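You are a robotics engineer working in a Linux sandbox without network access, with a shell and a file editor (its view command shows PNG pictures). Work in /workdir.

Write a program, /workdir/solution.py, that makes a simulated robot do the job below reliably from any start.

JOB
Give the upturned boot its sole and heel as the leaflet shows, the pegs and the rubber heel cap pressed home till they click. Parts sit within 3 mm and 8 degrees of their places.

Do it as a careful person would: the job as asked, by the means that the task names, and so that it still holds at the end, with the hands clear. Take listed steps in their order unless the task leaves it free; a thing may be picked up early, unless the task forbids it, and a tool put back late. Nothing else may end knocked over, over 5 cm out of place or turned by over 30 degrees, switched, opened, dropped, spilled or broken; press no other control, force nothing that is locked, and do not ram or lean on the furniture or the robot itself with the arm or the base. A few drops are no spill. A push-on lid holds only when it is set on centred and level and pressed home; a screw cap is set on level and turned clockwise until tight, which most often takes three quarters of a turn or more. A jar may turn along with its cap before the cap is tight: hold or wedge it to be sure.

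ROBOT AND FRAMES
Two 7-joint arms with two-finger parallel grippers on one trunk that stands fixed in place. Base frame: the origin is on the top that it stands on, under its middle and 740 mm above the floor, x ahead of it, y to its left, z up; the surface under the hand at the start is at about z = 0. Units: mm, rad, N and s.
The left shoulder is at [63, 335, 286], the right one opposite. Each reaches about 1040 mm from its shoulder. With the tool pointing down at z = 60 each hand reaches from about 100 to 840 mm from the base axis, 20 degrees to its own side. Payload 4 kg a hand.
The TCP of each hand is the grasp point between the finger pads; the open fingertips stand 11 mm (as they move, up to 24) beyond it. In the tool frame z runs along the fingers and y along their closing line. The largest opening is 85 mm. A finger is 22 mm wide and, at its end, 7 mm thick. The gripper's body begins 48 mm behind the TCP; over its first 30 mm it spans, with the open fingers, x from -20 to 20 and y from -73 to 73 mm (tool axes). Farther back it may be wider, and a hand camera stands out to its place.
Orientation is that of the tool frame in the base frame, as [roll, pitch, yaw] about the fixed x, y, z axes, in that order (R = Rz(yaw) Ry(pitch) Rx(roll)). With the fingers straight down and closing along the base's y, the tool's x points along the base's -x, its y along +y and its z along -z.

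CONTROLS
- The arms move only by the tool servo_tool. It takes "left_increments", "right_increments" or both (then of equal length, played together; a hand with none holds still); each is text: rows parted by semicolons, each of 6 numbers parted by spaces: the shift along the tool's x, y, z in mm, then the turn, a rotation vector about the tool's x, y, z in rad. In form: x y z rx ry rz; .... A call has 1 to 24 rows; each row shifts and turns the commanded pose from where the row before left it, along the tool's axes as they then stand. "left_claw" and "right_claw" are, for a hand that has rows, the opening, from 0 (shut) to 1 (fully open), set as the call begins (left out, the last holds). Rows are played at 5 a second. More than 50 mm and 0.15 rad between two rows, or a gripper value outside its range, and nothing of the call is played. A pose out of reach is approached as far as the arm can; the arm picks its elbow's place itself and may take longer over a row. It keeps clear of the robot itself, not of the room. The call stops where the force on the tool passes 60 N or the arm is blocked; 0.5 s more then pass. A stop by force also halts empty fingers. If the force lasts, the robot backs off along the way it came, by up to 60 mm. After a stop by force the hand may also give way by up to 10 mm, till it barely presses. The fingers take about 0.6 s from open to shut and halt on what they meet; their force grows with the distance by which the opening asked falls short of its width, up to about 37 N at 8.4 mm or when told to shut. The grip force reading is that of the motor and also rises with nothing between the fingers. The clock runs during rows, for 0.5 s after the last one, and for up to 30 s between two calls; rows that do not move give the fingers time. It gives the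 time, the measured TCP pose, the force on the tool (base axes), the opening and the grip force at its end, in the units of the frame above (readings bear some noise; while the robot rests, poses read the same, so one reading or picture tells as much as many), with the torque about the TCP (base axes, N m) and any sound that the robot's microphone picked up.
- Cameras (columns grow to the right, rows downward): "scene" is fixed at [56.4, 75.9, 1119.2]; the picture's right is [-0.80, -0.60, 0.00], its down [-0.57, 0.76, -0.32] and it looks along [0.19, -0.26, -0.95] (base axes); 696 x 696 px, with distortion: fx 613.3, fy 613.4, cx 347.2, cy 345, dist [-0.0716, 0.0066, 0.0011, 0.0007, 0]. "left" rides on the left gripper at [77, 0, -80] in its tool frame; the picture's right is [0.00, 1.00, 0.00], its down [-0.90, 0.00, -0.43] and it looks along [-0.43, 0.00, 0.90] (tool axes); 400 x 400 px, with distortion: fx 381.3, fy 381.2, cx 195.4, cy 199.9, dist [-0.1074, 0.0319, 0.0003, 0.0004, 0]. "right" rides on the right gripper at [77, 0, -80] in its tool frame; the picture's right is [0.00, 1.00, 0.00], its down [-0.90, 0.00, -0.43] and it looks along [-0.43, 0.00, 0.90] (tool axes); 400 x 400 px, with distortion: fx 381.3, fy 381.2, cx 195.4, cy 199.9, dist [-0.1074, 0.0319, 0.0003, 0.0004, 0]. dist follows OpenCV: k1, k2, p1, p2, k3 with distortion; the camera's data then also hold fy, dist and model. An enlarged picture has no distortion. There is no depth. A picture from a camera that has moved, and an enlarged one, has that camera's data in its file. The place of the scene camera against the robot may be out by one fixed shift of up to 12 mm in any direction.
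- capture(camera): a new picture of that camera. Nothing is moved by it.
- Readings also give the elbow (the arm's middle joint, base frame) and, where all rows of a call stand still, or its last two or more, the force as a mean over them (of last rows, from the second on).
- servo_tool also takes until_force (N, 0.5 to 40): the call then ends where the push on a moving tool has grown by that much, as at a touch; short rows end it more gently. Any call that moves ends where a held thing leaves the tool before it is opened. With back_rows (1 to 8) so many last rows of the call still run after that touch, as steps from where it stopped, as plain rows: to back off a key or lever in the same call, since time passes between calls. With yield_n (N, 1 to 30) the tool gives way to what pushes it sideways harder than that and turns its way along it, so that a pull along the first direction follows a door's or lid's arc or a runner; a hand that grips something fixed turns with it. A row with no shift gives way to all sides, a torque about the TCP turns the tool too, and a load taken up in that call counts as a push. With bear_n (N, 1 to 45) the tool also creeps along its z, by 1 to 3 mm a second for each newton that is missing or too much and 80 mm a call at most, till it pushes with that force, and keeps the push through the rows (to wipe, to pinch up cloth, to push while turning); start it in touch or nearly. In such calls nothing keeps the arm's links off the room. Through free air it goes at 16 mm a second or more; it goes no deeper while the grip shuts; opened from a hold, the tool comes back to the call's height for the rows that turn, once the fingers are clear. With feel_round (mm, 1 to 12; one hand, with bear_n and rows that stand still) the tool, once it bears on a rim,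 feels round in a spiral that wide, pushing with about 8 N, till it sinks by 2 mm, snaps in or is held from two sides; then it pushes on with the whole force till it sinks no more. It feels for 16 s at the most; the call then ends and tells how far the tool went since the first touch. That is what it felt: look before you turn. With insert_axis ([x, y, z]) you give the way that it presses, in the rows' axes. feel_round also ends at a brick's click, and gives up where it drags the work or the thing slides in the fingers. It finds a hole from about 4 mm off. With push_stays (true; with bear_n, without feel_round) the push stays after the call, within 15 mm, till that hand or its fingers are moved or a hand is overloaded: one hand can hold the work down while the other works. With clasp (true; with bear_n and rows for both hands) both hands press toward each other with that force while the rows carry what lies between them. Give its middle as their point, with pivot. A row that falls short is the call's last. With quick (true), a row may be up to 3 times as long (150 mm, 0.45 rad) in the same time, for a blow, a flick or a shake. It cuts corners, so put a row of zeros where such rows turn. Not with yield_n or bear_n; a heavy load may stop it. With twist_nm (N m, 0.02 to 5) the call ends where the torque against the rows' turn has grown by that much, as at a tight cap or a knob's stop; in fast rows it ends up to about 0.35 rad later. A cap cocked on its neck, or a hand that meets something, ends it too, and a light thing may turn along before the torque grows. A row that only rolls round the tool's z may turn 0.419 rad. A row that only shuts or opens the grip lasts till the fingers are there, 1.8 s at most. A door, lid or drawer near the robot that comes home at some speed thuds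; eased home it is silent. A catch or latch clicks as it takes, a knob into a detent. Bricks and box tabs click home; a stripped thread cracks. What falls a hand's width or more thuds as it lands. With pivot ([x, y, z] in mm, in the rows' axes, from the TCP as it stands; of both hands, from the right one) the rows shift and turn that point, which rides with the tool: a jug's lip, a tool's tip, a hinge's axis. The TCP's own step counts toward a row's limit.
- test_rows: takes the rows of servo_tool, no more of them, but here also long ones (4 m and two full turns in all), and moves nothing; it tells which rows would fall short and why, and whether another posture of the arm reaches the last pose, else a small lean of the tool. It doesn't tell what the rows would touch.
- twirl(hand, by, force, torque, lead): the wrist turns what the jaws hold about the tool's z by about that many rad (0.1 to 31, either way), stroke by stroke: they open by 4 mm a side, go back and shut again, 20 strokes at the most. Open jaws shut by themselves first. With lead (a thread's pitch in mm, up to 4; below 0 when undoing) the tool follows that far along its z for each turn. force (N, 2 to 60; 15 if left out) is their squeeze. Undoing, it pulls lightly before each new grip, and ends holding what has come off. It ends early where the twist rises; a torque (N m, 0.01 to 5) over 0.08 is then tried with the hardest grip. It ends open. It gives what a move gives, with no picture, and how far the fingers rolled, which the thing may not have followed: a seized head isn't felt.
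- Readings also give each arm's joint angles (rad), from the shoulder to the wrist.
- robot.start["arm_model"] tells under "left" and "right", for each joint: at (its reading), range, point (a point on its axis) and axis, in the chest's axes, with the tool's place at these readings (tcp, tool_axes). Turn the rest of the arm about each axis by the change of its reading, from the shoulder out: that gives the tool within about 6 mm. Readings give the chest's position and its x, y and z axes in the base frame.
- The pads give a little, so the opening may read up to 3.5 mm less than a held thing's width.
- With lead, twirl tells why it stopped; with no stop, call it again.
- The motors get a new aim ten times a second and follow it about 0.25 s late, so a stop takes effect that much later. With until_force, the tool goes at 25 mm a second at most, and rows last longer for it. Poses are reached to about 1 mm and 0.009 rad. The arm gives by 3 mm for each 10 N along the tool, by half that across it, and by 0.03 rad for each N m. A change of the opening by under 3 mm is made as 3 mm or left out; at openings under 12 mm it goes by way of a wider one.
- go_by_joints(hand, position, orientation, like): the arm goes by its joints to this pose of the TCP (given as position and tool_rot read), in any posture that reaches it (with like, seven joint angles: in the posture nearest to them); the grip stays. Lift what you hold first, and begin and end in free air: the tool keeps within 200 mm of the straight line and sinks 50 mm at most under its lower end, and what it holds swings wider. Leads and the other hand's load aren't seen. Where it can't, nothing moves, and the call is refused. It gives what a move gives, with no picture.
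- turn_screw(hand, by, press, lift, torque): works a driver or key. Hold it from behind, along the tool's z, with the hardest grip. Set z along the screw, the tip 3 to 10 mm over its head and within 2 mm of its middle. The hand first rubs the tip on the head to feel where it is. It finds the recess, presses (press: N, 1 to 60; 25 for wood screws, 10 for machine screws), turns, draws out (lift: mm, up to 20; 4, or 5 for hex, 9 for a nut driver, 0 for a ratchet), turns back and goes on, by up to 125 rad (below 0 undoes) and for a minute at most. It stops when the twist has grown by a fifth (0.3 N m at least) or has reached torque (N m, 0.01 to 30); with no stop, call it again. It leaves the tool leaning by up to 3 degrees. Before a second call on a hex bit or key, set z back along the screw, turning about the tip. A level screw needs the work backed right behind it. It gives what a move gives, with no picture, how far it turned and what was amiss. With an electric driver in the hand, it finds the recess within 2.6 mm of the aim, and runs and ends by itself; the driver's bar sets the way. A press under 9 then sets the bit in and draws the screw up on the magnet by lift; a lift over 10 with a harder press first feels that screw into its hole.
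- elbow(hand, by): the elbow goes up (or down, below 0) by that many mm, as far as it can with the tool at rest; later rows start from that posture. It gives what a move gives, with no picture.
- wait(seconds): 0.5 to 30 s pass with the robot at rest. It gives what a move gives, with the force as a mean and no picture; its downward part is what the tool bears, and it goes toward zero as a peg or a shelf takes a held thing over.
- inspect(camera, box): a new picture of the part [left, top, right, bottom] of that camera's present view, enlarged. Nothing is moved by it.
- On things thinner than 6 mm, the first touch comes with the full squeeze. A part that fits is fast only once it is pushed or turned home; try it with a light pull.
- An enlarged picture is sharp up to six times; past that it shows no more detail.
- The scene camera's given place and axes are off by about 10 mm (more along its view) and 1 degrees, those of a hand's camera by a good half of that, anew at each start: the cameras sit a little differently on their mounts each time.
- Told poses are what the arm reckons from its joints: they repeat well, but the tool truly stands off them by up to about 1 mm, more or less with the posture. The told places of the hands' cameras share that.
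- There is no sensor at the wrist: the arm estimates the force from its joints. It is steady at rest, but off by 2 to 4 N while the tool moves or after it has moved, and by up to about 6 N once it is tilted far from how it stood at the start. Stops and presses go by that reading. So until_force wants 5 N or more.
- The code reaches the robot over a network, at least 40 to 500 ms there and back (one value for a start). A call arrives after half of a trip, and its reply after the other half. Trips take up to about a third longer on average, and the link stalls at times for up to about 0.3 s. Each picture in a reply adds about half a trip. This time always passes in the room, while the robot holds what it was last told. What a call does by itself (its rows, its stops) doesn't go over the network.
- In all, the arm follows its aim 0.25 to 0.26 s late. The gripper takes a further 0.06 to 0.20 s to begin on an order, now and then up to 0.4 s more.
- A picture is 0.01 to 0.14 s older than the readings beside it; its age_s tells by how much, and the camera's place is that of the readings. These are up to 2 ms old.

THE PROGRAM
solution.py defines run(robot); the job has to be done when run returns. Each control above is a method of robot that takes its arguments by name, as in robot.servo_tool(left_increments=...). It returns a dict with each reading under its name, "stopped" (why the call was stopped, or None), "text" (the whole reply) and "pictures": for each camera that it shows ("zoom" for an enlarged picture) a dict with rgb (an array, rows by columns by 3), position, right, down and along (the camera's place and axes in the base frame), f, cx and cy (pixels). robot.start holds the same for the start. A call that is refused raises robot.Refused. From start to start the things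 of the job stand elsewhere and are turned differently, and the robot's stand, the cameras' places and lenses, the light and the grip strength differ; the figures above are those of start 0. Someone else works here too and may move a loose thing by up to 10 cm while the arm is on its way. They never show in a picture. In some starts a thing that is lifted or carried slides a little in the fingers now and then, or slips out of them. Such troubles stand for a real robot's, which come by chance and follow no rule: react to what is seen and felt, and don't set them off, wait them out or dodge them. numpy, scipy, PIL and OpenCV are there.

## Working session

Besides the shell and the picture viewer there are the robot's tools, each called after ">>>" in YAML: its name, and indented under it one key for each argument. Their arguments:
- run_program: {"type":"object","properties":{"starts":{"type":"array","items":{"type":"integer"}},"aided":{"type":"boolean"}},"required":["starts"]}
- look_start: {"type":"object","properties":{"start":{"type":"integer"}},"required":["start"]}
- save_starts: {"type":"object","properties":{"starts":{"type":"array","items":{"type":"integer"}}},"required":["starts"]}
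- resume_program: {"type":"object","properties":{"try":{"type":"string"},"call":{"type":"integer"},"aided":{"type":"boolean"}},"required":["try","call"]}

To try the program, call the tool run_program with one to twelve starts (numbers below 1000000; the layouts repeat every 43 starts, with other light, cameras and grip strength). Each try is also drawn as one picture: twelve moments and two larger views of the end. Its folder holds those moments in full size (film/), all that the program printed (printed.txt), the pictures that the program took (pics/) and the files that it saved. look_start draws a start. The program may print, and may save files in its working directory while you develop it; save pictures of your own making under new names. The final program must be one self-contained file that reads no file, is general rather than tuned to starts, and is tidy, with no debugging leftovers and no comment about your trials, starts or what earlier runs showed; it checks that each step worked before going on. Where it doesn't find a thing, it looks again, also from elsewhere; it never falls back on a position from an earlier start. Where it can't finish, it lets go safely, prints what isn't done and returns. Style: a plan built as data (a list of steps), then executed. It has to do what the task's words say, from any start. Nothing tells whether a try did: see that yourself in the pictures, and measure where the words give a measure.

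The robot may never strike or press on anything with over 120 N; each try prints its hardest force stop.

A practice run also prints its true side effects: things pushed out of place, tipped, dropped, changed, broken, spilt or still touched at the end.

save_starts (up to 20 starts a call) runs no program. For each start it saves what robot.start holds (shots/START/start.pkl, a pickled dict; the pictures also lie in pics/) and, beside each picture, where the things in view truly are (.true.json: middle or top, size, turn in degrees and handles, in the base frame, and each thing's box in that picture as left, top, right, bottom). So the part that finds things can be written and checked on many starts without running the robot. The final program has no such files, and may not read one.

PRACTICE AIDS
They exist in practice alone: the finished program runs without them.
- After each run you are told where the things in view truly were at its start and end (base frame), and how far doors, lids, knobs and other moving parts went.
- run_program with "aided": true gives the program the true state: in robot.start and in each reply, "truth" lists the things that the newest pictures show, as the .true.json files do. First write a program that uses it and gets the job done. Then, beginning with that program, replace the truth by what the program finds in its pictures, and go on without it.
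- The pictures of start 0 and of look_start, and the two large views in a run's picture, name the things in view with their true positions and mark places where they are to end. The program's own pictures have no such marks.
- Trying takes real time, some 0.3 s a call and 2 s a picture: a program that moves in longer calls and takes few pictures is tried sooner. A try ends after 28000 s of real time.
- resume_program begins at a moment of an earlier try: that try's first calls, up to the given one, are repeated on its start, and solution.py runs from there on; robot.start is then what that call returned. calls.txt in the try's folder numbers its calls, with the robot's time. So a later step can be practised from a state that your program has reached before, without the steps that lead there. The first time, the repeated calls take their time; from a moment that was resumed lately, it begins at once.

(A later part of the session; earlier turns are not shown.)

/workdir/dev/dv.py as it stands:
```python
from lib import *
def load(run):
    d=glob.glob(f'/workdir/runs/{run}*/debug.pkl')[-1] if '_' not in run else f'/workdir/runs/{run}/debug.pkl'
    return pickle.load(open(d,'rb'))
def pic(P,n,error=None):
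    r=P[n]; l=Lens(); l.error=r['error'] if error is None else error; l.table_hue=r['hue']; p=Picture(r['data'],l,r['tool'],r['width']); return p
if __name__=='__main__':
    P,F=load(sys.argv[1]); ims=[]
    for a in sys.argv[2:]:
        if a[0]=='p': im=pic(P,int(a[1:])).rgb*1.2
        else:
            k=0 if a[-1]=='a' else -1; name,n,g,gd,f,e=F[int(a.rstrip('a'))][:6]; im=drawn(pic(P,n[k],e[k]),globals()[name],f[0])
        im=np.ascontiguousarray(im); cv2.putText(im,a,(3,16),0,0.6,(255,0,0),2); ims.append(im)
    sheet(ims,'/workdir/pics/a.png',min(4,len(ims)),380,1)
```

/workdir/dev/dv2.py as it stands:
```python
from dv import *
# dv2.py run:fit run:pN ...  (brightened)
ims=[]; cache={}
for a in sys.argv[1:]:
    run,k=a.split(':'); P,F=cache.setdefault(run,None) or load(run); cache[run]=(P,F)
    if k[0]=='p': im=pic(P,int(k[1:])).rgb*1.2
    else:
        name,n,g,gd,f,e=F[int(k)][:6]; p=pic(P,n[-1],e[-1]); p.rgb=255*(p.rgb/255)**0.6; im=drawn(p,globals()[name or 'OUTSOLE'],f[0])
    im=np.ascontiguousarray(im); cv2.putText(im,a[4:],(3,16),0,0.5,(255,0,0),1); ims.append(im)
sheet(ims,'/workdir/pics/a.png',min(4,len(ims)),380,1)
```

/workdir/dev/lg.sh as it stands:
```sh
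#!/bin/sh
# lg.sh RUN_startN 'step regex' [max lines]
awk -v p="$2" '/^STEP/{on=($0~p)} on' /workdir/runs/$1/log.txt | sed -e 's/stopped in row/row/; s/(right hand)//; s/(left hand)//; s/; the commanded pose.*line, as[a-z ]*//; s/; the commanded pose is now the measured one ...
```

View /workdir/pics/a.png

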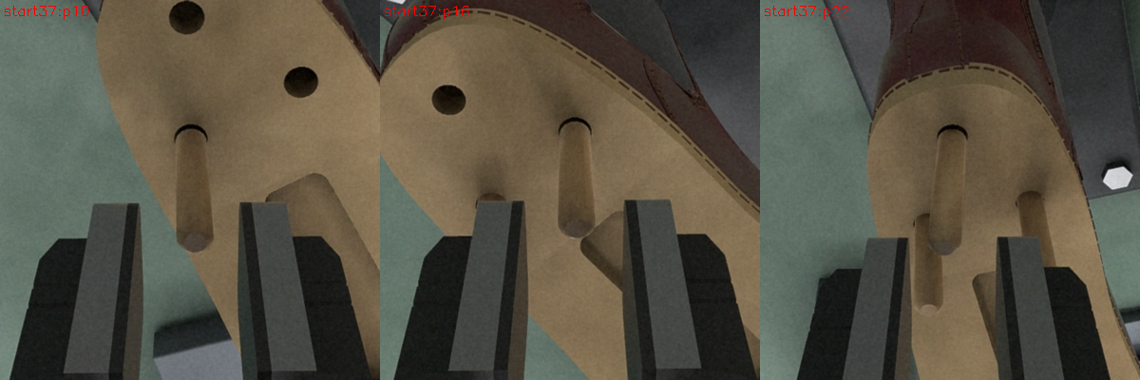

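```bash
cd /workdir && dev/lg.sh 041_start5 'cap' 62 175; echo
```

```text
STEP rubber heel cap call 324
 r travel t578 #325 [ 363.6 -504.6 141.6] err [-0.06 0.65 -0.17 0.16 -0.12 0.28] w56.3 F[ 0. -0. 0.] 
 r line t580 #326 [ 363.6 -504.6 141.6] err [-0.46 -0.23 0.11 -0.11 -0. 0.06] w85.0 F[-0. 0. 1.] {'opening': 85.0} 
 fit120 CAP p[100] (384.82 -503.31 15.60 | 0.04 0.09 -89.25) sup 0.91 moved [-0.58 -0.04 -1.42 0.03 0.09 0.75]
 fit121 CAP p[101] (384.72 -503.26 15.30 | 0.50 0.61 -89.16) sup 0.96 moved [ 0.01 -0.13 -0.41 0.46 0.52 0.09]
 grip right (12.71 0.00 22.48 | 180.00 0.00 90.00) pitch 0 cost 0.0 side 1 cpu 0.1
 r travel t582 #329 [ 384.3 -516.7 82.6] err [ 0.17 -0.19 -0.25 -0.11 -0.32 0.03] w85.0 F[-1. -0. 0.] 
 r line t584 #330 [ 384.3 -516.7 82.6] err [ 0.17 -0.19 -0.15 -0.11 -0.32 0.03] w56.3 F[-1. -0. 0.] {'opening': 56.0} 
 fit122 CAP p[101, 102] (384.86 -502.92 16.42 | 0.13 0.08 -89.19) sup 0.91 moved [-0.41 0.19 1.23 -0.36 -0.52 -0.02]
 r line t586 #332 [ 384.9 -515.7 62.9] err [-0.03 0.1 0.28 0.12 -0.25 0.01] w56.3 F[-0. -0. 2.] {'until_force': 15.0} 
 r line t588 #333 [ 385. -515.7 38.9] err [-0.29 0.03 0.18 0.12 -0.25 0.01] w56.3 F[ 0. -0. -0.] {'until_force': 8.0} 
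 r line t590 #334 [ 385. -515.7 38.9] err [-0.28 -0.07 -0.12 0.01 -0.25 0.01] w45.1 F[ 0. -1. 0.] {'opening': 27.0} 
 r line t591 #335 [ 385. -515.7 83.9] err [ 0.11 0.44 0.48 0.01 -0.25 0.01] w45.1 F[-0. -1. -2.] 
 fit123 CAP p[103] (384.15 -502.67 60.18 | -1.25 -0.08 -89.30) sup 0.87 moved [-0.78 -0.96 -0.6 -1.38 -0.16 -0.12]
 r travel t596 #337 [317.4 -87.4 212.5] err [ 0.26 0.25 -0.41 0.33 -0.04 -0.15] w45.1 F[ 0. 0. -0.] 
 fit124 CAP p[104] (317.71 -74.09 189.30 | 0.77 -0.12 -89.83) sup 0.87 moved [-0.06 0.26 -0.37 0.81 -0.45 0.1 ]
 r line t598 #339 [317.4 -87.6 195.8] err [ 0.07 0.35 -0.26 -0.01 0.19 -0.26] w46.9 F[-1. 1. -0.] {'until_force': 10.0} 
 r line t600 #340 [317.4 -87.6 185.8] err [-0.51 -0.48 -3.36 -0.01 0.08 0.2 ] w46.9 F[-2. -0. 3.] {'until_force': 8.0} row 7 : FORCE
 depth 3.6
 r line t603 #341 [317.4 -87.6 165.6] err [ -0.01 -1.17 -21.25 -0.12 0.19 0.2 ] w46.9 F[-2. 0. 4.] {'until_force': 28.0} row 12 : FORCE
 fit125 CAP p[105] (315.67 -73.99 164.95 | -0.87 0.49 -90.46) sup 0.99 moved [ 0.99 -1.43 1.52 -1.06 0.61 -0.18]
 r line t604 #343 [320. -86.5 194.3] err [-0.19 0.21 0.95 0.26 0.05 -0.19] w46.9 F[-2. -0. -1.] {'until_force': 20.0} 
 r line t606 #344 [320. -86.5 184.3] err [ 0.75 -0.69 -4.73 0.61 0.1 -0.19] w46.9 F[-2. 1. 1.] {'until_force': 8.0} row 7 : FORCE
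 r line t607 #345 [317.2 -86.5 194.3] err [ 0.53 -0.19 -0.14 0.09 -0.07 -0.19] w46.9 F[-1. 0. -1.] {'until_force': 20.0} 
 r line t609 #346 [317.2 -86.5 184.3] err [ 0.1 0.01 -2.85 0.02 -0.07 -0.19] w46.9 F[-2. -0. 3.] {'until_force': 8.0} row 7 : FORCE
 depth 4.1
>>> rubber heel cap: probe [-1.4 0. ]
 r line t612 #347 [317.2 -86.5 164.1] err [ 0.38 0.01 -22.65 0.02 -0.07 -0.19] w46.9 F[ 0. -1. 4.] {'until_force': 28.0} row 11 : FORCE
 fit126 CAP p[106] (315.58 -73.95 165.65 | -0.85 0.69 -89.98) sup 0.97 moved [ 0.04 0.1 0.78 -0.79 0.68 -0.08]
 r line t613 #349 [319. -87.5 193.6] err [ 0.39 0.4 1.01 0.19 0.24 -0.08] w46.9 F[-1. -0. -1.] {'until_force': 20.0} 
 r line t615 #350 [319. -87.5 183.6] err [ 0.63 -0.22 -5.2 0.47 0.35 0.03] w46.9 F[-1. -1. -0.] {'until_force': 8.0} row 7 : FORCE
 r line t616 #351 [317.6 -85.1 193.6] err [ 0.14 -0.46 -0.11 0.07 0.24 -0.08] w46.9 F[-0. -1. -1.] {'until_force': 20.0} 
 r line t618 #352 [317.6 -85.1 183.6] err [-0.64 0.88 -3.53 -0.05 0.13 0.03] w46.9 F[-1. -1. 3.] {'until_force': 8.0} row 7 : FORCE
 depth 3.5
>>> rubber heel cap: probe [-0.7 1.2]
 r line t620 #353 [317.6 -85.1 163.4] err [ 0.21 0.91 -23.21 -0.51 -0.16 0.08] w46.9 F[-2. -2. 3.] {'until_force': 28.0} row 11 : FORCE
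 fit127 CAP p[107] (316.07 -73.64 165.69 | -0.68 0.28 -90.09) sup 0.99 moved [ 0.14 0.37 0.34 -0.52 0.79 0.1 ]
 r line t622 #355 [317.1 -87.1 193.2] err [ 0.29 -0.07 0.86 -0.18 -0.1 0.02] w46.9 F[-1. -1. -1.] {'until_force': 20.0} 
 r line t624 #356 [317.1 -87.1 183.2] err [ 0.19 -0.76 -3.47 -0.18 -0.1 0.02] w46.9 F[-1. 0. 1.] {'until_force': 8.0} row 7 : FORCE
 depth 3.6
>>> rubber heel cap: probe [-0.7 -1.2]
 r line t627 #357 [317.1 -87.1 163. ] err [ 0.83 -0.15 -23.45 -0.23 -0.1 -0.04] w46.9 F[-1. 0. 4.] {'until_force': 28.0} row 11 : FORCE
 fit128 CAP p[108] (315.84 -74.01 165.96 | -0.31 0.41 -90.04) sup 0.99 moved [-0.44 -0.31 0.34 -0.21 0.64 0.01]
 r line t628 #359 [318.7 -85. 192.9] err [-0.11 0.33 1.71 -0.22 -0.08 -0.08] w46.9 F[-1. -0. -1.] {'until_force': 20.0} 
 r line t630 #360 [318.7 -85. 182.9] err [ 0.55 -0.31 -5.39 0.18 0.09 0.04] w46.9 F[-1. -0. 0.] {'until_force': 8.0} row 7 : FORCE
>>> fitting the rubber heel cap: the pegs did not find the holes
 r line t633 #362 [318.7 -85. 223.3] err [-0.12 -0.31 -0.02 0.18 0.09 0.04] w46.9 F[-1. -1. -1.] {'until_force': 15.0} 
 fit129 CAP p[109] (318.22 -72.80 202.70 | 0.34 0.22 -90.08) sup 1.00 moved [ 0.41 0.4 -0.02 0.26 0.04 0.03]
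 r travel t634 #364 [317.7 -85.8 209.9] err [ 0.22 0.01 -0.27 -0.06 0.18 -0.1 ] w46.9 F[-1. -0. 0.] 
 fit130 CAP p[110] (317.07 -73.72 189.82 | 0.24 -0.08 -90.05) sup 0.99 moved [-0.29 -0.39 0.28 0.07 -0.02 -0.07]
 r line t636 #366 [318.1 -86.1 192.6] err [-0.41 -0.41 0.3 -0.08 0.24 -0.03] w46.9 F[-1. -0. 1.] {'until_force': 10.0} 
 r line t638 #367 [318.1 -86.1 182.6] err [-0.82 -0.05 -4.01 -0.08 0.24 -0.03] w46.9 F[-2. -1. 2.] {'until_force': 8.0} row 7 : FORCE
 depth 3.1
 r line t641 #368 [318.1 -86.1 162.4] err [ 0.08 0.59 -23.88 -0.37 -0.28 0.07] w47.2 F[-3. -1. 4.] {'until_force': 28.0} row 11 : FORCE
 fit131 CAP p[111] (316.52 -73.93 166.25 | -0.64 0.49 -90.25) sup 1.00 moved [ 0.21 0.43 0.2 -0.37 0.86 -0.07]
 r line t642 #370 [319. -85.7 192.4] err [-0.43 -0.33 0.99 -0.04 -0.02 0.19] w47.2 F[-2. 1. -2.] {'until_force': 20.0} 
 r line t644 #371 [319. -85.7 182.4] err [ 0.93 -0.87 -5.79 0.08 -0.02 0.25] w47.2 F[-1. 0. 0.] {'until_force': 8.0} row 6 : FORCE
 r line t645 #372 [316.2 -85.7 192.4] err [-0.48 -0.89 0.15 -0.04 -0.02 0.25] w47.2 F[-1. 0. -1.] {'until_force': 20.0} 
 r line t647 #373 [316.2 -85.7 182.4] err [ 0.13 0.03 -3.98 -0.04 -0.02 0.25] w47.2 F[-2. -0. 1.] {'until_force': 8.0} row 7 : FORCE
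 depth 3.0
>>> rubber heel cap: probe [-1.4 0. ]
 r line t649 #374 [316.2 -85.7 162.2] err [ 1.26 1.08 -24.02 -0.04 -0.02 0.25] w47.2 F[-2. -1. 4.] {'until_force': 28.0} row 11 : FORCE
```

```bash
cd /workdir && for s in 5 20 27; do echo == $s; grep -E "heard|^STEP" runs/041_start$s/log.txt | sed -e 's/stopped in.*heard/heard/' | cut -c1-150 | grep -B1 -E "heard: [^s]|pop"; done; cd dev; python3 dv2.py 041_start5:p104 041_start5:p105 041_start5:p109 041_start5:p99
```

```text
== 5
STEP rubber outsole call 182
  r line t438 #229 [ 307.9 -154.5  229.2] err [-0.46 -0.35 -0.33 -0.1  -0.12 -0.06] w61.6 F[-0. -1. -1.]   heard: pop, thud
== 20
== 27
```

View /workdir/pics/a.png

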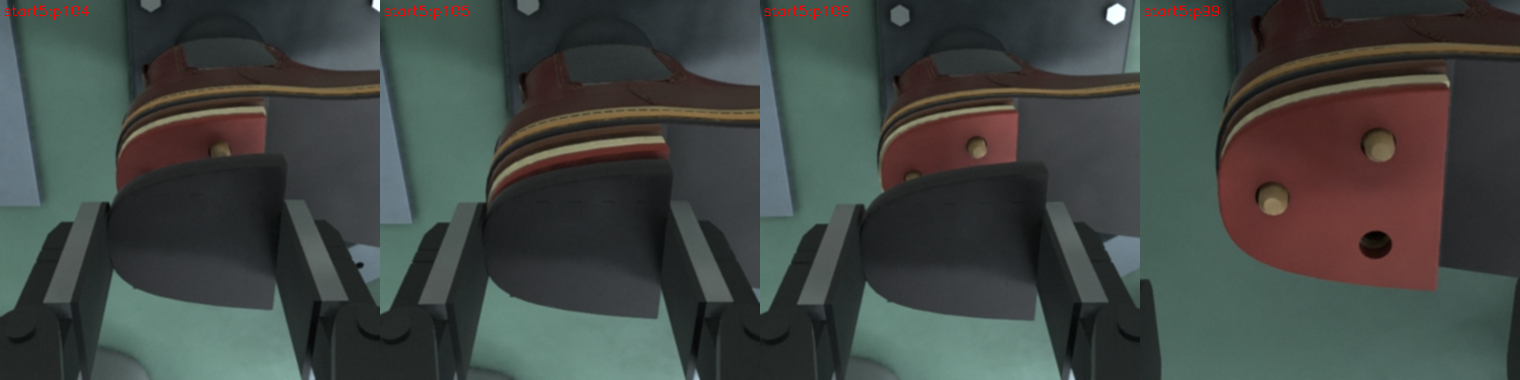

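```bash
cd /workdir && dev/lg.sh 041_start5 'outsole' 200 175 | tail -22; echo;  dev/lg.sh 041_start20 'cap' 50 165 | tail -42
```

```text
 r line t458 #242 [ 309.4 -169.1 352.7] err [ 0.51 -0.12 -0.31 0.09 0.11 -0.01] w85.0 F[-1. 1. -1.] {'opening': 85.0} 
 fit96 OUTSOLE p[76] (317.24 -74.62 166.54 | 8.71 6.52 -89.02) sup 0.92 moved [ 2.13 0.96 10.65 8.64 6.58 0.49]
 fit97 OUTSOLE p[77] (317.17 -74.72 166.89 | 8.75 6.63 -88.98) sup 0.94 moved [0.08 0.01 0.21 0.04 0.11 0.02]
 grip right (90.15 0.01 24.75 | 180.00 5.81 180.00) pitch 0 cost 1.1 side 1 cpu 0.1
 r travel t460 #245 [ 308.3 -167.8 225.3] err [-0.05 -0.47 -0.01 0.24 0.06 -0.16] w85.0 F[-1. -0. 0.] 
 r line t461 #246 [ 308.3 -167.8 225.3] err [-0.05 -0.47 -0.01 0.24 0.06 -0.16] w72.4 F[-1. -0. 0.] {'opening': 72.1} 
 fit98 OUTSOLE p[77, 78] (317.35 -74.57 167.01 | 8.07 6.65 -89.08) sup 0.93 moved [-0.16 0.19 0.05 -0.67 0.01 -0.1 ]
 r line t463 #248 [ 312. -167.4 204.7] err [ 0.47 -0.49 0.41 0.02 0.1 -0.18] w72.4 F[-1. -1. 1.] {'until_force': 15.0} 
 r line t465 #249 [ 315.4 -167. 180.9] err [ 0.19 -0.42 0.25 0.02 0.1 -0.18] w72.4 F[-1. -1. 0.] {'until_force': 8.0} 
 r line t467 #250 [ 315.4 -167. 180.9] err [ 0.2 -0.49 0.04 0.02 0.1 -0.18] w63.3 F[-1. -1. 1.] {'opening': 43.1} 
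 r line t468 #251 [ 315.4 -167. 225.9] err [-0.3 0.02 0. 0.02 0.1 -0.18] w63.3 F[ 0. -2. -2.] 
 fit99 OUTSOLE p[79] (318.12 -74.53 211.39 | 7.62 6.53 -89.67) sup 0.98 moved [-0.49 -0.54 -0.52 -0.38 -0.21 -0.56]
 r travel t470 #253 [ 317.1 -164.5 214.4] err [ 0.25 -0.04 0.62 -0.26 -0.11 0.04] w63.3 F[-0. -0. 0.] 
 fit100 OUTSOLE p[80] (317.39 -73.82 188.79 | 0.49 -0.06 -90.11) sup 0.95 moved [-0.01 0.04 0.27 0.23 0.04 -0.02]
 r line t471 #255 [ 317.2 -164.5 198.2] err [-0.59 0.04 0.23 0.03 0.04 0.08] w63.3 F[ 0. -1. -0.] {'until_force': 8.0} 
 r line t472 #256 [ 317.2 -164.5 195. ] err [-0.17 -0.16 0.39 0.03 0.16 0.08] w63.3 F[ 1. -0. 2.] {'until_force': 8.0} 
 r line t474 #257 [ 317.2 -164.5 195. ] err [-0.26 -0.16 0.5 0.03 0.16 0.08] w85.0 F[ 1. -0. 2.] {'opening': 85.0} 
 r line t478 #258 [ 317.2 -164.5 174. ] err [-0.5 0.14 0.14 0.03 0.04 0.08] w85.0 F[-1. -1. 2.] {'until_force': 8.0} 
 r line t479 #259 [ 317.2 -164.5 174. ] err [-0.51 0.14 0.04 -0.09 0.04 0.08] w63.3 F[-1. -0. 1.] {'opening': 61.1} 
 r line t481 #260 [ 317.2 -164.5 174. ] err [-0.5 0.14 0.14 -0.09 0.04 0.08] w72.8 F[-1. -0. 1.] {'opening': 72.3} 
 r line t482 #261 [ 317.2 -164.5 219. ] err [-0.53 -0.26 -0.16 -0.09 0.16 0.08] w72.8 F[-1. -1. -1.] 
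 fit101 OUTSOLE p[81] (317.25 -74.16 145.43 | 0.08 -0.17 -90.03) sup 0.91 moved [ 0.14 0.11 -1.11 0.08 -0.17 0.05]

 fit109 CAP p[96, 97] (349.71 -323.83 16.66 | -0.11 0.32 -101.57) sup 0.95 moved [ 0.26 0.3 1.1 -0.56 -0.54 -0.06]
 r line t641 #311 [ 347.2 -336.5 63.1] err [-0.59 0.08 0.77 -0.11 -0.12 0.12] w56.3 F[-1. 1. -1.] {'until_force': 15.0} 
 r line t643 #312 [ 347.2 -336.4 39.1] err [-0.04 0.2 -0.03 -0.11 -0.12 0.06] w56.3 F[-1. 1. -0.] {'until_force': 8.0} 
 r line t645 #313 [ 347.2 -336.4 39.1] err [-0.02 0.3 -0.33 -0.11 -0.12 0.06] w45.2 F[-1. 2. 1.] {'opening': 27.0} 
 r line t647 #314 [ 347.2 -336.4 84.1] err [-0.28 0.05 -0.33 -0.11 -0.12 0.06] w45.2 F[-0. -0. -1.] 
 fit110 CAP p[98] (349.06 -323.67 61.10 | -0.74 0.05 -101.77) sup 0.83 moved [ 0.21 -0.39 -0.49 -0.63 -0.27 -0.2 ]
 r travel t651 #316 [317.2 113. 212.8] err [ 0.19 -0.53 0.46 -0.12 0. 0.01] w45.2 F[-1. 2. -2.] 
 fit111 CAP p[99] (318.72 126.19 187.98 | -1.29 -0.33 -89.82) sup 0.87 moved [ 0.12 1.69 -0.93 -1.3 -0.21 0.21]
 r line t653 #318 [315.1 113. 196.7] err [ 0.1 0.03 -0.35 -0.04 -0.09 -0.2 ] w46.7 F[ 0. -0. -1.] {'until_force': 10.0} 
 r line t656 #319 [315.1 113. 186.7] err [-1.01 -0.49 -3.38 -0.04 -0.32 -0.2 ] w46.7 F[-4. -2. 3.] {'until_force': 8.0} row 7 : FORCE
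 depth 3.7
 r line t660 #320 [315.1 113. 166.5] err [ 0.31 -0.5 -19.95 -0.04 -0.09 -0.09] w46.7 F[-0. -0. 3.] {'until_force': 28.0} row 16 : FORCE
 fit112 CAP p[100] (314.89 125.97 164.29 | -1.42 0.24 -89.82) sup 0.94 moved [ 0.26 -1.58 2.05 -1.33 0.28 0.12]
 r line t661 #322 [317.7 113.4 194.6] err [ 0.19 -0.13 1.31 0.12 0.13 0.03] w46.7 F[ 1. -0. -3.] {'until_force': 20.0} 
 r line t664 #323 [317.7 113.4 184.6] err [ 0.66 -0.64 -3.57 0.12 0.07 0.03] w46.7 F[-0. -0. -1.] {'until_force': 8.0} row 7 : FORCE
 depth 3.4
>>> rubber heel cap: probe [1.4 0. ]
 r line t667 #324 [317.7 113.4 164.4] err [ 2.08 -1.47 -22.32 0.01 0.36 -0.02] w46.7 F[-0. 1. 2.] {'until_force': 28.0} row 15 : FORCE
 fit113 CAP p[101] (319.17 127.18 165.96 | -3.30 0.18 -89.87) sup 0.85 moved [ 0.12 0.21 1.28 -3.66 0.18 0.13]
 r line t669 #326 [313.8 113.5 193.3] err [ 0.14 0.73 1.18 0.11 0.14 -0.02] w46.7 F[-1. 1. 0.] {'until_force': 20.0} 
 r line t671 #327 [313.8 113.5 183.3] err [ 0.03 -0.06 -2.96 0.05 0.02 -0.08] w46.7 F[-0. -2. 4.] {'until_force': 8.0} 
 depth 4.0
>>> rubber heel cap: probe [-1.4 0. ]
 r line t674 #328 [313.8 113.5 163.1] err [ 2.05 -0.23 -22.46 -0. -0.09 -0.08] w47.3 F[ 0. -1. 1.] {'until_force': 28.0} row 14 : FORCE
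 fit114 CAP p[102] (315.53 126.37 165.71 | 0.78 -0.03 -90.00) sup 0.88 moved [-0.26 0.46 0.93 0.87 -0.01 -0.07]
 r line t676 #330 [315.7 112.1 192.4] err [-0.56 -0.44 0.9 0.11 0.09 -0.13] w47.3 F[-2. 1. -2.] {'until_force': 20.0} 
 r line t679 #331 [315.7 112.1 182.4] err [ 0.49 -0.74 -3.41 -0.01 -0.02 -0.13] w47.3 F[-1. 0. -0.] {'until_force': 8.0} row 7 : FORCE
 depth 3.6
>>> rubber heel cap: probe [ 0.7 -1.2]
 r line t682 #332 [315.7 112.1 162.2] err [ 2.33 -1.21 -23.13 -0.01 -0.02 -0.13] w47.3 F[-1. 0. 1.] {'until_force': 28.0} row 13 : FORCE
 fit115 CAP p[103] (317.95 125.55 166.14 | 0.22 -0.06 -90.05) sup 0.91 moved [ 0.32 0.26 0.67 0.24 -0.04 -0.16]
 r line t684 #334 [314.1 114.8 191.7] err [-0.87 -0.41 0.11 -0.06 -0.3 0.02] w46.7 F[-2. 0. -2.] {'until_force': 20.0} 
 r line t686 #335 [314.1 114.8 181.7] err [ 0.9 -0.61 -5.54 -0.07 -0.18 0.14] w46.7 F[-1. -0. 1.] {'until_force': 8.0} row 7 : FORCE
 r line t687 #336 [314.1 112.4 191.7] err [-0.13 -0.43 0.78 -0.07 -0.18 0.14] w46.7 F[-1. -0. -2.] {'until_force': 20.0} 
 r line t690 #337 [314.1 112.4 181.7] err [ 0.27 -0.53 -4.3 0.25 -0.3 -0.09] w46.7 F[-0. 0. -2.] {'until_force': 8.0} row 7 : FORCE
 depth 2.7
>>> rubber heel cap: probe [-0.7 -1.2]
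 r line t693 #338 [314.1 112.4 161.5] err [ 2.43 -0.82 -23.98 0.06 -0.3 -0.09] w47.3 F[-1. -0. 0.] {'until_force': 28.0} row 13 : FORCE
 fit116 CAP p[104] (316.35 126.01 166.79 | -0.22 0.17 -90.05) sup 0.93 moved [-0.5 0.07 0.41 0.08 0.12 -0.12]
 r line t695 #340 [315.4 114.3 191.3] err [ 0.51 0.11 0.84 0.22 -0.22 0.16] w47.3 F[-2. -1. -2.] {'until_force': 20.0} 
 r line t697 #341 [315.4 114.3 181.3] err [ 0.71 -0.58 -4.27 0.22 -0.22 0.16] w47.3 F[-2. -1. -1.] {'until_force': 8.0} row 7 : FORCE
 depth 2.6
```

```bash
cd /workdir && dev/lg.sh 041_start5 'outsole' 200 175 | grep -B24 -A12 "#229"; grep -c . /dev/null; dev/lg.sh 041_start26 'outsole' 200 150 | grep -E "opening|grip|>>>" | head -40
```

```text
 fit77 OUTSOLE p[69] (317.58 -73.42 145.08 | -0.29 -0.44 -91.24) sup 0.46 moved [-0.65 -1.15 -1.08 -0.29 -0.44 -1.16]
>>> rubber outsole: attempt returned False
 r travel t421 #219 [ 301.9 -145.6 352.7] err [-0.29 0.11 -0.38 0.08 -0. 0.03] w73.8 F[ 1. -1. -2.] 
 r line t422 #220 [ 301.9 -145.6 352.7] err [-0.19 0.15 -0.24 0.06 -0. 0.08] w85.0 F[ 1. -1. -1.] {'opening': 85.0} 
 fit78 OUTSOLE p[70] (313.80 -72.93 160.07 | 25.58 1.85 -88.47) sup 0.79 moved [ 0.04 -1.25 9.94 25.55 2.16 1.09]
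 fit79 OUTSOLE p[70] (303.06 -223.72 177.46 | -53.03 15.47 80.36) sup 0.23 moved [ 7.78 6.2 4.12 -51.27 18.71 -1.75]
 fit80 OUTSOLE p[70] (312.18 -85.25 155.28 | 10.00 12.34 -89.30) sup 0.52 moved [ 9.42 -1.01 -12.11 9.81 29.52 -1.87]
 fit81 OUTSOLE p[70] (312.16 -225.98 123.16 | -33.00 -10.60 86.17) sup 0.40 moved [ -0.05 2.5 -11.92 -33.88 7.49 -1.72]
 fit82 OUTSOLE p[70] (314.99 -73.67 162.63 | 21.49 3.60 -88.93) sup 0.83 moved [ -2.12 0.07 10.15 21.19 -13.23 3.59]
 fit83 OUTSOLE p[70] (321.82 -229.01 172.80 | -30.78 18.66 92.36) sup 0.37 moved [ 2.18 0.81 -1.3 -31.51 0.83 2.59]
 fit84 None p[70] (314.66 -70.89 155.62 | 21.57 1.98 -92.88) sup 0.51 moved [-2.61 -2.06 -7.84 21.61 1.42 -3.22]
 fit85 None p[70] (307.10 -225.98 160.42 | -29.25 3.64 90.16) sup 0.41 moved [ 5.96 4.21 -4.55 -29.25 3.52 1.09]
 fit86 None p[70] (309.28 -71.46 144.13 | -24.77 -16.54 -84.10) sup 0.49 moved [ -2.59 2.54 7.87 -23.04 -0.58 5.69]
 fit87 None p[70] (309.54 -218.16 168.31 | -19.38 21.58 92.15) sup 0.34 moved [ 1.19 4.61 -22.35 -18.72 38.03 8.72]
 fit88 None p[70] (315.15 -70.74 155.09 | 18.78 8.33 -94.03) sup 0.53 moved [ 1.3 -3.21 -17.52 19.62 -9.42 -2.45]
 fit89 None p[70] (314.87 -225.98 173.10 | -17.60 18.25 94.40) sup 0.33 moved [ 4.94 2.36 -10.98 -18.93 0.41 4.33]
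 fit90 OUTSOLE p[71] (314.95 -73.74 162.79 | 21.41 3.59 -88.91) sup 0.84 moved [ 0.05 0.07 0.18 -0.08 -0.01 0.02]
 grip right (78.81 -0.53 23.38 | 180.00 9.77 180.00) pitch 0 cost 0.0 side 1 cpu 0.1
 r travel t429 #223 [ 291.2 -149.2 225.7] err [ 0.11 -0.12 0.4 -0.1 -0.15 0.09] w85.0 F[-1. -1. 1.] 
 r line t431 #224 [ 291.2 -149.2 225.7] err [ 0.11 -0.12 0.4 -0.09 -0.17 0.15] w70.0 F[-1. -1. 0.] {'opening': 70.0} 
 fit91 OUTSOLE p[71, 72] (315.65 -74.04 165.31 | 21.20 4.72 -89.17) sup 0.86 moved [ 0.34 0.71 0.77 -0.19 0.97 -0.65]
 r line t433 #226 [ 299.3 -152.4 206.5] err [-0.47 -0.63 -0.21 -0.1 -0.23 -0.1 ] w70.0 F[-1. -1. 0.] {'until_force': 15.0} 
 r line t435 #227 [ 307.9 -154.5 184.2] err [-0.02 -0.45 0.13 -0.1 -0.23 -0.1 ] w70.0 F[-1. 0. 1.] {'until_force': 8.0} 
 r line t436 #228 [ 307.9 -154.5 184.2] err [-0.06 -0.36 -0.37 -0.1 -0.12 -0.06] w61.6 F[-1. -0. 2.] {'opening': 41.0} 
 r line t438 #229 [ 307.9 -154.5 229.2] err [-0.46 -0.35 -0.33 -0.1 -0.12 -0.06] w61.6 F[-0. -1. -1.] heard: pop, thud
 fit92 OUTSOLE p[73] (320.54 -75.66 200.02 | 21.31 -2.61 -92.09) sup 0.61 moved [-0.19 0.73 -0.43 0.16 -7.89 -0.06]
 fit93 OUTSOLE p[73] (322.13 -78.10 189.26 | 21.20 -8.08 -92.93) sup 1.00 moved [ 0.7 0.06 -3.64 -0.11 -13.29 1.12]
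 r travel t441 #231 [ 317.4 -156.3 220.1] err [-0.39 0.36 0.05 -0.13 -0.19 0.28] w61.6 F[-0. -2. -1.] 
 fit94 OUTSOLE p[74] (318.02 -74.80 188.57 | -0.13 -0.09 -90.39) sup 0.99 moved [ 0.34 0.03 -0.49 -0.24 0.1 -0.02]
 r line t443 #233 [ 317.3 -155.9 204.6] err [-0.29 -0.03 0.25 0.11 -0.1 0.31] w61.6 F[-0. 1. -1.] {'until_force': 8.0} 
 r line t444 #234 [ 317.3 -155.9 201.4] err [ 0.03 0.26 0.07 -0.01 -0.1 0.31] w61.6 F[-0. -1. -1.] {'until_force': 8.0} 
 r line t446 #235 [ 317.3 -155.9 201.4] err [ 0.03 0.16 0.07 0.14 -0.1 -0.2 ] w85.0 F[-1. 0. 1.] {'opening': 85.0} 
 r line t449 #236 [ 317.3 -155.9 178.4] err [-0.08 -0.23 -0.04 0.14 -0.1 -0.2 ] w85.0 F[-1. -1. 0.] {'until_force': 8.0} 
 r line t451 #237 [ 317.3 -155.9 178.4] err [-0.08 -0.33 0.06 0.14 -0.1 -0.2 ] w61.6 F[-1. -1. 0.] {'opening': 59.0} 
 r line t453 #238 [ 317.3 -155.9 178.4] err [-0.08 -0.33 0.06 0.14 -0.1 -0.2 ] w70.7 F[-1. -1. 0.] {'opening': 70.6} 
 r line t454 #239 [ 317.3 -155.9 223.4] err [-0.7 0.19 -1.18 0.02 -0.1 -0.2 ] w70.7 F[-1. 1. -2.] 
 fit95 OUTSOLE p[75] (317.48 -74.72 166.37 | 6.62 6.50 -89.03) sup 0.90 moved [ 1.52 0.45 10.55 6.56 6.55 0.67]
0
 l line t430 #215 [134.3 46.4 202.1] err [-0.05 0.1 -0.49 0.06 -0.23 0.07] w85.2 F[ 1. 0. -0.] {'opening': 85.0} 
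 grip left (112.00 0.75 25.73 | 180.00 0.00 180.00) pitch 0 cost 4.0 side 1 cpu 0.5
 l line t438 #220 [137.5 60.6 67.2] err [ 0.05 0.01 -0.17 -0.1 0.08 -0.17] w74.4 F[-0. -1. -0.] {'opening': 73.8} 
 l line t444 #224 [136.9 58.9 22.3] err [-0.22 -0.39 -0.65 0.08 0.24 -0.15] w44.9 F[-0. -1. 3.] {'opening': 44.8} 
 l line t446 #225 [136.9 58.9 22.3] err [-0.04 -0.67 0.36 0.08 0.24 -0.15] w74.4 F[-0. -1. 1.] {'opening': 73.8} 
>>> fitting the rubber outsole: the fingers did not close on it
 l line t452 #228 [125.7 44.9 199.3] err [ 0.23 0.14 -0.29 0.09 -0.18 -0. ] w85.2 F[ 1. -1. -2.] {'opening': 85.0} 
 grip left (112.00 0.75 25.73 | 180.00 0.00 180.00) pitch 0 cost 4.0 side 1 cpu 1.3
 l line t460 #233 [137.5 59.9 67.2] err [ 0.44 -0.08 0.33 -0.1 0.22 0.09] w74.4 F[ 0. -1. 1.] {'opening': 73.8} 
 l line t466 #237 [136.5 57.9 22.4] err [ 0.04 -0.06 -0.74 0.09 -0.32 0.07] w45.1 F[ 1. -1. 3.] {'opening': 44.8} 
 l line t467 #238 [136.5 57.9 22.4] err [ 0.26 -0.25 0.17 0.08 -0.21 0.07] w73.7 F[-0. -1. 1.] {'opening': 73.8} 
>>> fitting the rubber outsole: the fingers did not close on it
 l line t476 #242 [125.5 44. 199.4] err [-0.47 -0.3 0.06 0.19 -0. 0.04] w85.2 F[ 1. 1. -1.] {'opening': 85.0} 
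 grip left (76.55 -0.53 26.66 | 180.00 -10.23 180.00) pitch 20 cost 4.0 side 1 cpu 0.8
 l line t485 #247 [130. 32.6 68.7] err [-0.47 0.03 -0.34 0.08 -0.19 0.03] w70.3 F[0. 0. 1.] {'opening': 70.0} 
 l line t491 #251 [126.6 23.3 24.9] err [ 0.27 -0.47 -1.39 0.02 -0.04 0.04] w40.8 F[0. 0. 4.] {'opening': 41.0} 
 l line t492 #252 [126.6 23.3 24.9] err [-0.13 -0.32 -0.35 0.07 -0.04 0.04] w70.3 F[ 0. 0. -0.] {'opening': 70.0} 
>>> fitting the rubber outsole: the fingers did not close on it
 l line t499 #255 [134. 41.6 199.5] err [ 0.07 -0.1 0.42 0.08 -0. 0.04] w85.2 F[ 0. 0. -2.] {'opening': 85.0} 
 grip left (112.00 0.75 25.73 | 180.00 0.00 180.00) pitch 0 cost 4.0 side 1 cpu 1.1
 l line t504 #259 [135.4 59.4 67.2] err [ 0.02 -0.22 -0.44 -0.24 -0.05 -0.07] w74.4 F[ 0. 1. -1.] {'opening': 73.8} 
 l line t510 #263 [135.1 57.1 22.3] err [ 0.03 -0.37 -0.54 0.05 0.06 -0.07] w45.1 F[ 1. -0. 4.] {'opening': 44.8} 
 l line t512 #264 [135.1 57.1 22.3] err [-0.06 -0.24 -0.14 0.05 0.06 -0.07] w73.7 F[-0. -1. 1.] {'opening': 73.8} 
>>> fitting the rubber outsole: the fingers did not close on it
 l line t521 #268 [124.2 43.2 199.4] err [-0.27 -0.19 -0.1 0.16 -0.29 0.13] w85.2 F[-0. 1. -1.] {'opening': 85.0} 
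 grip left (112.00 0.75 25.73 | 180.00 0.00 180.00) pitch 0 cost 4.0 side 1 cpu 1.7
 l line t529 #273 [135.7 58. 67.2] err [ 0.18 0.22 0.16 -0.02 0.01 0. ] w74.4 F[-0. -2. 2.] {'opening': 73.8} 
 l line t535 #277 [135. 56. 22.4] err [-0.14 -0.26 -0.51 0.28 -0.09 -0. ] w44.9 F[ 1. -1. 2.] {'opening': 44.8} 
 l line t537 #278 [135. 56. 22.4] err [-0.21 -0.04 0.29 0.28 -0.09 -0. ] w74.4 F[ 0. -1. 1.] {'opening': 73.8} 
>>> fitting the rubber outsole: the fingers did not close on it
 l line t546 #282 [123.9 41.9 199.4] err [-0.15 0.13 0.46 0.14 -0.12 0.19] w85.2 F[ 1. 1. -1.] {'opening': 85.0} 
 grip left (112.00 0.75 25.73 | 180.00 0.00 180.00) pitch 0 cost 4.0 side 1 cpu 2.2
 l line t554 #287 [135.9 57.3 67.2] err [ 0.14 0.33 -0.08 -0.04 -0.04 -0.07] w74.4 F[ 1. -1. 1.] {'opening': 73.8} 
 l line t560 #291 [134.8 55.5 22.3] err [ 0.19 -0.08 -0.59 -0.26 0.07 -0.06] w44.4 F[ 1. -1. 3.] {'opening': 44.8} 
 l line t562 #292 [134.8 55.5 22.3] err [ 0.05 -0.06 0.4 -0.26 0.07 -0.06] w73.7 F[ 2. -0. 1.] {'opening': 73.8} 
>>> fitting the rubber outsole: the fingers did not close on it
 l line t571 #296 [124.1 41.3 199.4] err [ 0.01 -0.25 0.43 -0.12 -0.18 0.25] w85.2 F[ 1. 1. -1.] {'opening': 85.0} 
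 grip right (78.93 -0.53 27.42 | 180.00 22.23 0.00) pitch -32 cost 4.0 side 1 cpu 2.6
 r line t589 #303 [131.9 41.2 66.3] err [-0.22 -0.29 0.32 -0.11 0.18 -0.18] w69.6 F[-1. -4. 1.] {'opening': 70.0} 
 r line t595 #307 [127. 22. 25.] err [ 0.16 0.23 -1.31 0.13 0.09 0.22] w42.5 F[ 0. -2. 4.] {'opening': 41.0} 
```

```bash
cd /workdir && dev/lg.sh 041_start5 'outsole' 200 160 | grep -A22 "it yields" | tail -17; dev/lg.sh 041_start5 'outsole' 200 160 | grep -B9 "fit77"; for s in 20 27 18 36 13 24 7; do echo == $s;  dev/lg.sh 041_start$s 'outsole' 400 160 | tail -9 | sed -e 's/err.*\] w/w/' | cut -c1-130 | grep -E "fit|opening"; done
```

```text
 fit63 OUTSOLE p[64] (186.67 44.73 3.09 | -0.21 3.07 106.10) sup 0.86 moved [ 0.4 -1.78 -1.82 -0.44 20.26 -1.86]
 fit64 OUTSOLE p[64] (139.54 197.35 -31.72 | -5.69 -3.94 -74.53) sup 0.41 moved [-10.02 0.67 -25.01 -6.13 13.36 -1.83]
 fit65 OUTSOLE p[64] (186.89 44.20 5.74 | 3.58 11.71 107.11) sup 0.75 moved [ 3.78 -1.16 -10.39 3.8 -5.5 -0.69]
 fit66 OUTSOLE p[64] (140.70 185.09 39.24 | -33.14 26.77 -74.55) sup 0.46 moved [ 6.41 3.09 1.74 -32.1 9.99 0.47]
 fit67 None p[64] (186.63 44.86 2.42 | 0.28 0.30 106.29) sup 0.61 moved [ 1.09 -1.26 -12.27 0.28 0.3 -1.72]
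 fit68 None p[64] (140.01 194.93 19.37 | 23.02 12.01 -72.96) sup 0.52 moved [ -1.62 -0.86 -11.48 23.04 11.66 -3.36]
 fit69 None p[64] (186.65 45.55 0.37 | -3.44 -10.58 106.10) sup 0.57 moved [ 1.02 -1.87 0.5 -3.9 6.67 -1.65]
 fit70 None p[64] (145.01 199.74 -6.31 | 3.93 9.60 -74.47) sup 0.49 moved [-13.82 2.47 -31.15 3.7 26.69 -3.41]
 fit71 None p[64] (186.94 51.18 29.42 | 1.19 13.68 106.53) sup 0.46 moved [ 5.07 -3.05 -2.18 1.58 -3.53 -1.38]
 fit72 None p[64] (142.78 178.91 41.11 | 19.22 29.49 -72.77) sup 0.46 moved [ 8.53 -2.96 -10. 19.46 12.07 -2.76]
 fit73 OUTSOLE p[65] (186.42 45.00 1.18 | -0.54 2.49 106.07) sup 0.94 moved [ 0.33 0.21 -1.13 -0.34 -0.61 -0.03]
 grip right (103.86 0.67 24.77 | 180.00 -0.45 0.00) pitch 0 cost 2.4 side 1 cpu 0.2
 l travel t381 #199 [329.9 330.2 330. ] err [ 0.2 -0.3 -0.4 -0.09 0.23 0.23] w85.0 F[-0. -2. -0.] 
 r travel t386 #200 [155.7 146.9 66.4] err [ 0.22 -0.35 0.78 -0.24 -0.08 -0.04] w50.8 F[-0. -1. 0.] 
 r line t388 #201 [155.7 146.9 66.4] err [-0.08 -0.52 -0.11 -0.24 -0.08 -0.04] w73.8 F[ 0. 0. -0.] {'opening': 73.7} 
 fit74 OUTSOLE p[65, 66] (186.89 45.19 1.02 | -0.10 2.47 106.06) sup 0.90 moved [ 0.05 -0.61 -0.13 0.44 -0.02 -0.02]
 r line t389 #203 [156.9 146.5 45.3] err [-0.18 0.53 0.19 0.06 -0.22 -0.06] w73.8 F[-0. -1. 1.] {'until_force': 15.0} 
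 r travel t405 #209 [ 317.6 -179.4 216. ] err [-0.21 0.05 0.36 0.06 0.08 0.02] w41.3 F[ 0. 1. -1.] 
 fit76 None p[68] (317.17 -73.87 187.52 | 0.04 -0.54 -90.10) sup 0.98 moved [-0.03 -0.02 -0.61 -0.02 -0.46 0. ]
 r line t406 #211 [ 317.6 -179.6 200.4] err [ 0.03 0.07 0.16 0.09 0.14 -0.1 ] w41.3 F[-0. 0. -0.] {'until_force': 8.0} 
 r line t408 #212 [ 317.6 -179.6 197.2] err [ 0.23 0.37 -0.14 0.09 0.14 -0.1 ] w41.3 F[-1. -0. 1.] {'until_force': 8.0} 
 r line t409 #213 [ 317.6 -179.6 197.2] err [ 0.23 0.27 -0.04 0.09 0.14 -0.1 ] w84.7 F[-0. 0. 2.] {'opening': 85.0} 
 r line t413 #214 [ 317.6 -179.6 174.8] err [-0.36 -0.14 0.17 0.09 0.14 -0.1 ] w84.7 F[-1. -0. 0.] {'until_force': 8.0} 
 r line t415 #215 [ 317.6 -179.6 174.8] err [ 0.3 2.08 -1.23 -0.37 0.14 -0.27] w64.0 F[-4. -2. 4.] {'opening': 62.7} 
 r line t417 #216 [ 317.6 -179.6 174.8] err [ 0.48 2.58 -1.93 -0.65 0.14 -0.27] w73.8 F[ 0. -0. -1.] {'opening': 73.7} 
 r line t418 #217 [ 317.6 -179.6 219.8] err [-0.07 0.17 -0.84 0.22 -0.15 -0.27] w73.8 F[-1. 1. -2.] 
 fit77 OUTSOLE p[69] (317.58 -73.42 145.08 | -0.29 -0.44 -91.24) sup 0.46 moved [-0.65 -1.15 -1.08 -0.29 -0.44 -1.16]
== 20
 fit81 None p[71] (318.27 125.30 190.38 | -0.09 0.08 -90.63) sup 0.94 moved [ 0.84 0.25 0.1 0.07 0.16 -0.39]
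 l line t480 #221 [317.1 48.3 195.1] w84.7 F[2. 1. 1.] {'opening': 85.0} 
 l line t486 #223 [317.1 48.3 173.8] w61.5 F[3. 1. 1.] {'opening': 59.0} 
 l line t488 #224 [317.1 48.3 173.8] w71.3 F[3. 1. 0.] {'opening': 70.5} 
 fit82 OUTSOLE p[72] (316.95 126.40 145.89 | -0.18 -0.20 -90.42) sup 0.86 moved [-0.74 -0.52 -1.08 -0.18 -0.2 -0.3 ]
== 27
 fit63 None p[65] (267.02 74.82 188.68 | 0.14 0.13 -89.51) sup 0.99 moved [ 0.27 0.04 -0.12 0.22 0.1 0.11]
 l line t499 #218 [268. -3.1 197.2] w85.1 F[-0. 0. 0.] {'opening': 85.0} 
 l line t505 #220 [268. -3.1 174.2] w61.6 F[ 1. -1. 0.] {'opening': 59.0} 
 l line t507 #221 [268. -3.1 174.2] w70.8 F[ 1. -1. 0.] {'opening': 70.6} 
 fit64 OUTSOLE p[66] (267.82 74.66 145.81 | -0.37 -0.14 -90.43) sup 0.89 moved [ 0.36 -0.3 -0.55 -0.37 -0.14 -0.59]
== 18
 fit100 None p[78] (317.83 75.46 188.48 | 0.22 -0.14 -90.00) sup 0.98 moved [-0.26 0.65 0.11 -0.07 0.04 0.03]
 l line t556 #257 [316.9 20.6 193.5] w85.1 F[-1. 2. -1.] {'opening': 85.0} 
 l line t562 #259 [316.9 20.6 171.9] w55.6 F[-4. 3. -2.] {'opening': 53.6} 
 l line t563 #260 [316.9 20.6 171.9] w65.2 F[-4. 3. -2.] {'opening': 64.6} 
 fit101 OUTSOLE p[79] (316.39 76.26 144.77 | 0.40 -0.34 -88.98) sup 0.80 moved [-0.95 0.34 -1.09 0.41 -0.33 0.92]
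== 36
 fit98 None p[85] (317.46 125.01 189.38 | 0.17 0.22 -90.38) sup 0.88 moved [ 0.71 -0.1 0.03 0.25 0.26 -0.07]
 r line t652 #314 [317. 48.3 195.4] w84.8 F[0. 1. 0.] {'opening': 85.0} 
 r line t657 #316 [317. 48.3 173.6] w59.2 F[-1. 1. 0.] {'opening': 59.0} 
 r line t659 #317 [317. 48.3 173.6] w70.0 F[-1. 1. 0.] {'opening': 70.0} 
 fit99 OUTSOLE p[86] (317.26 125.59 146.02 | 0.10 0.04 -89.77) sup 0.78 moved [ 0.52 0.39 -1.06 0.1 0.04 0.38]
== 13
 fit75 None p[77] (267.14 77.36 189.29 | -0.11 -0.20 -89.71) sup 0.98 moved [-0.87 0.13 0.22 0.08 -0.11 0.02]
 l line t489 #265 [266.7 7.9 194.3] w84.7 F[-1. 1. -2.] {'opening': 85.0} 
 l line t494 #267 [266.7 7.9 174.1] w58.5 F[-2. -2. 0.] {'opening': 56.4} 
 l line t496 #268 [266.7 7.9 174.1] w67.7 F[-2. -2. 0.] {'opening': 67.5} 
 fit76 OUTSOLE p[78] (267.82 76.47 145.75 | -0.23 -0.23 -90.02) sup 0.86 moved [-0.24 0.44 -0.99 -0.23 -0.23 -0.24]
== 24
 fit101 None p[71] (216.28 124.45 188.32 | -0.19 0.16 -89.75) sup 1.00 moved [ 0.96 -0.62 -1.05 -0.14 0.05 0.1 ]
 r line t494 #241 [217.3 47. 196.1] w85.2 F[ 1. -0. 0.] {'opening': 85.0} 
 r line t501 #243 [217.3 47. 173.3] w59.7 F[-0. 0. 2.] {'opening': 59.0} 
 r line t502 #244 [217.3 47. 173.3] w70.5 F[-0. 0. 1.] {'opening': 70.0} 
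 fit102 OUTSOLE p[72] (217.17 125.29 145.62 | -0.70 -0.36 -89.25) sup 0.82 moved [-0.02 1.36 -0.65 -0.7 -0.36 0.72]
== 7
 fit71 None p[77] (63.91 100.40 188.99 | 0.29 -0.02 -44.98) sup 0.94 moved [-0.22 -0.21 -0.37 0.14 -0.01 -0.07]
 l line t854 #306 [128.8 36.8 195.9] w85.2 F[ 0. -1. 1.] {'opening': 85.0} 
 l line t860 #308 [128.8 36.8 174.2] w63.6 F[ 1. 1. -1.] {'opening': 61.1} 
 l line t862 #309 [128.8 36.8 174.2] w72.8 F[ 1. 1. -1.] {'opening': 72.6} 
 fit72 OUTSOLE p[78] (64.72 100.82 146.03 | -0.59 0.02 -45.51) sup 0.88 moved [ 0.19 -0.25 -0.67 -0.59 0.02 -0.73]
```

```bash
cd /workdir/dev; python3 dv2.py 041_start5:76 041_start5:p69 041_start5:p71 041_start5:p72
```

```text
(no output)
```

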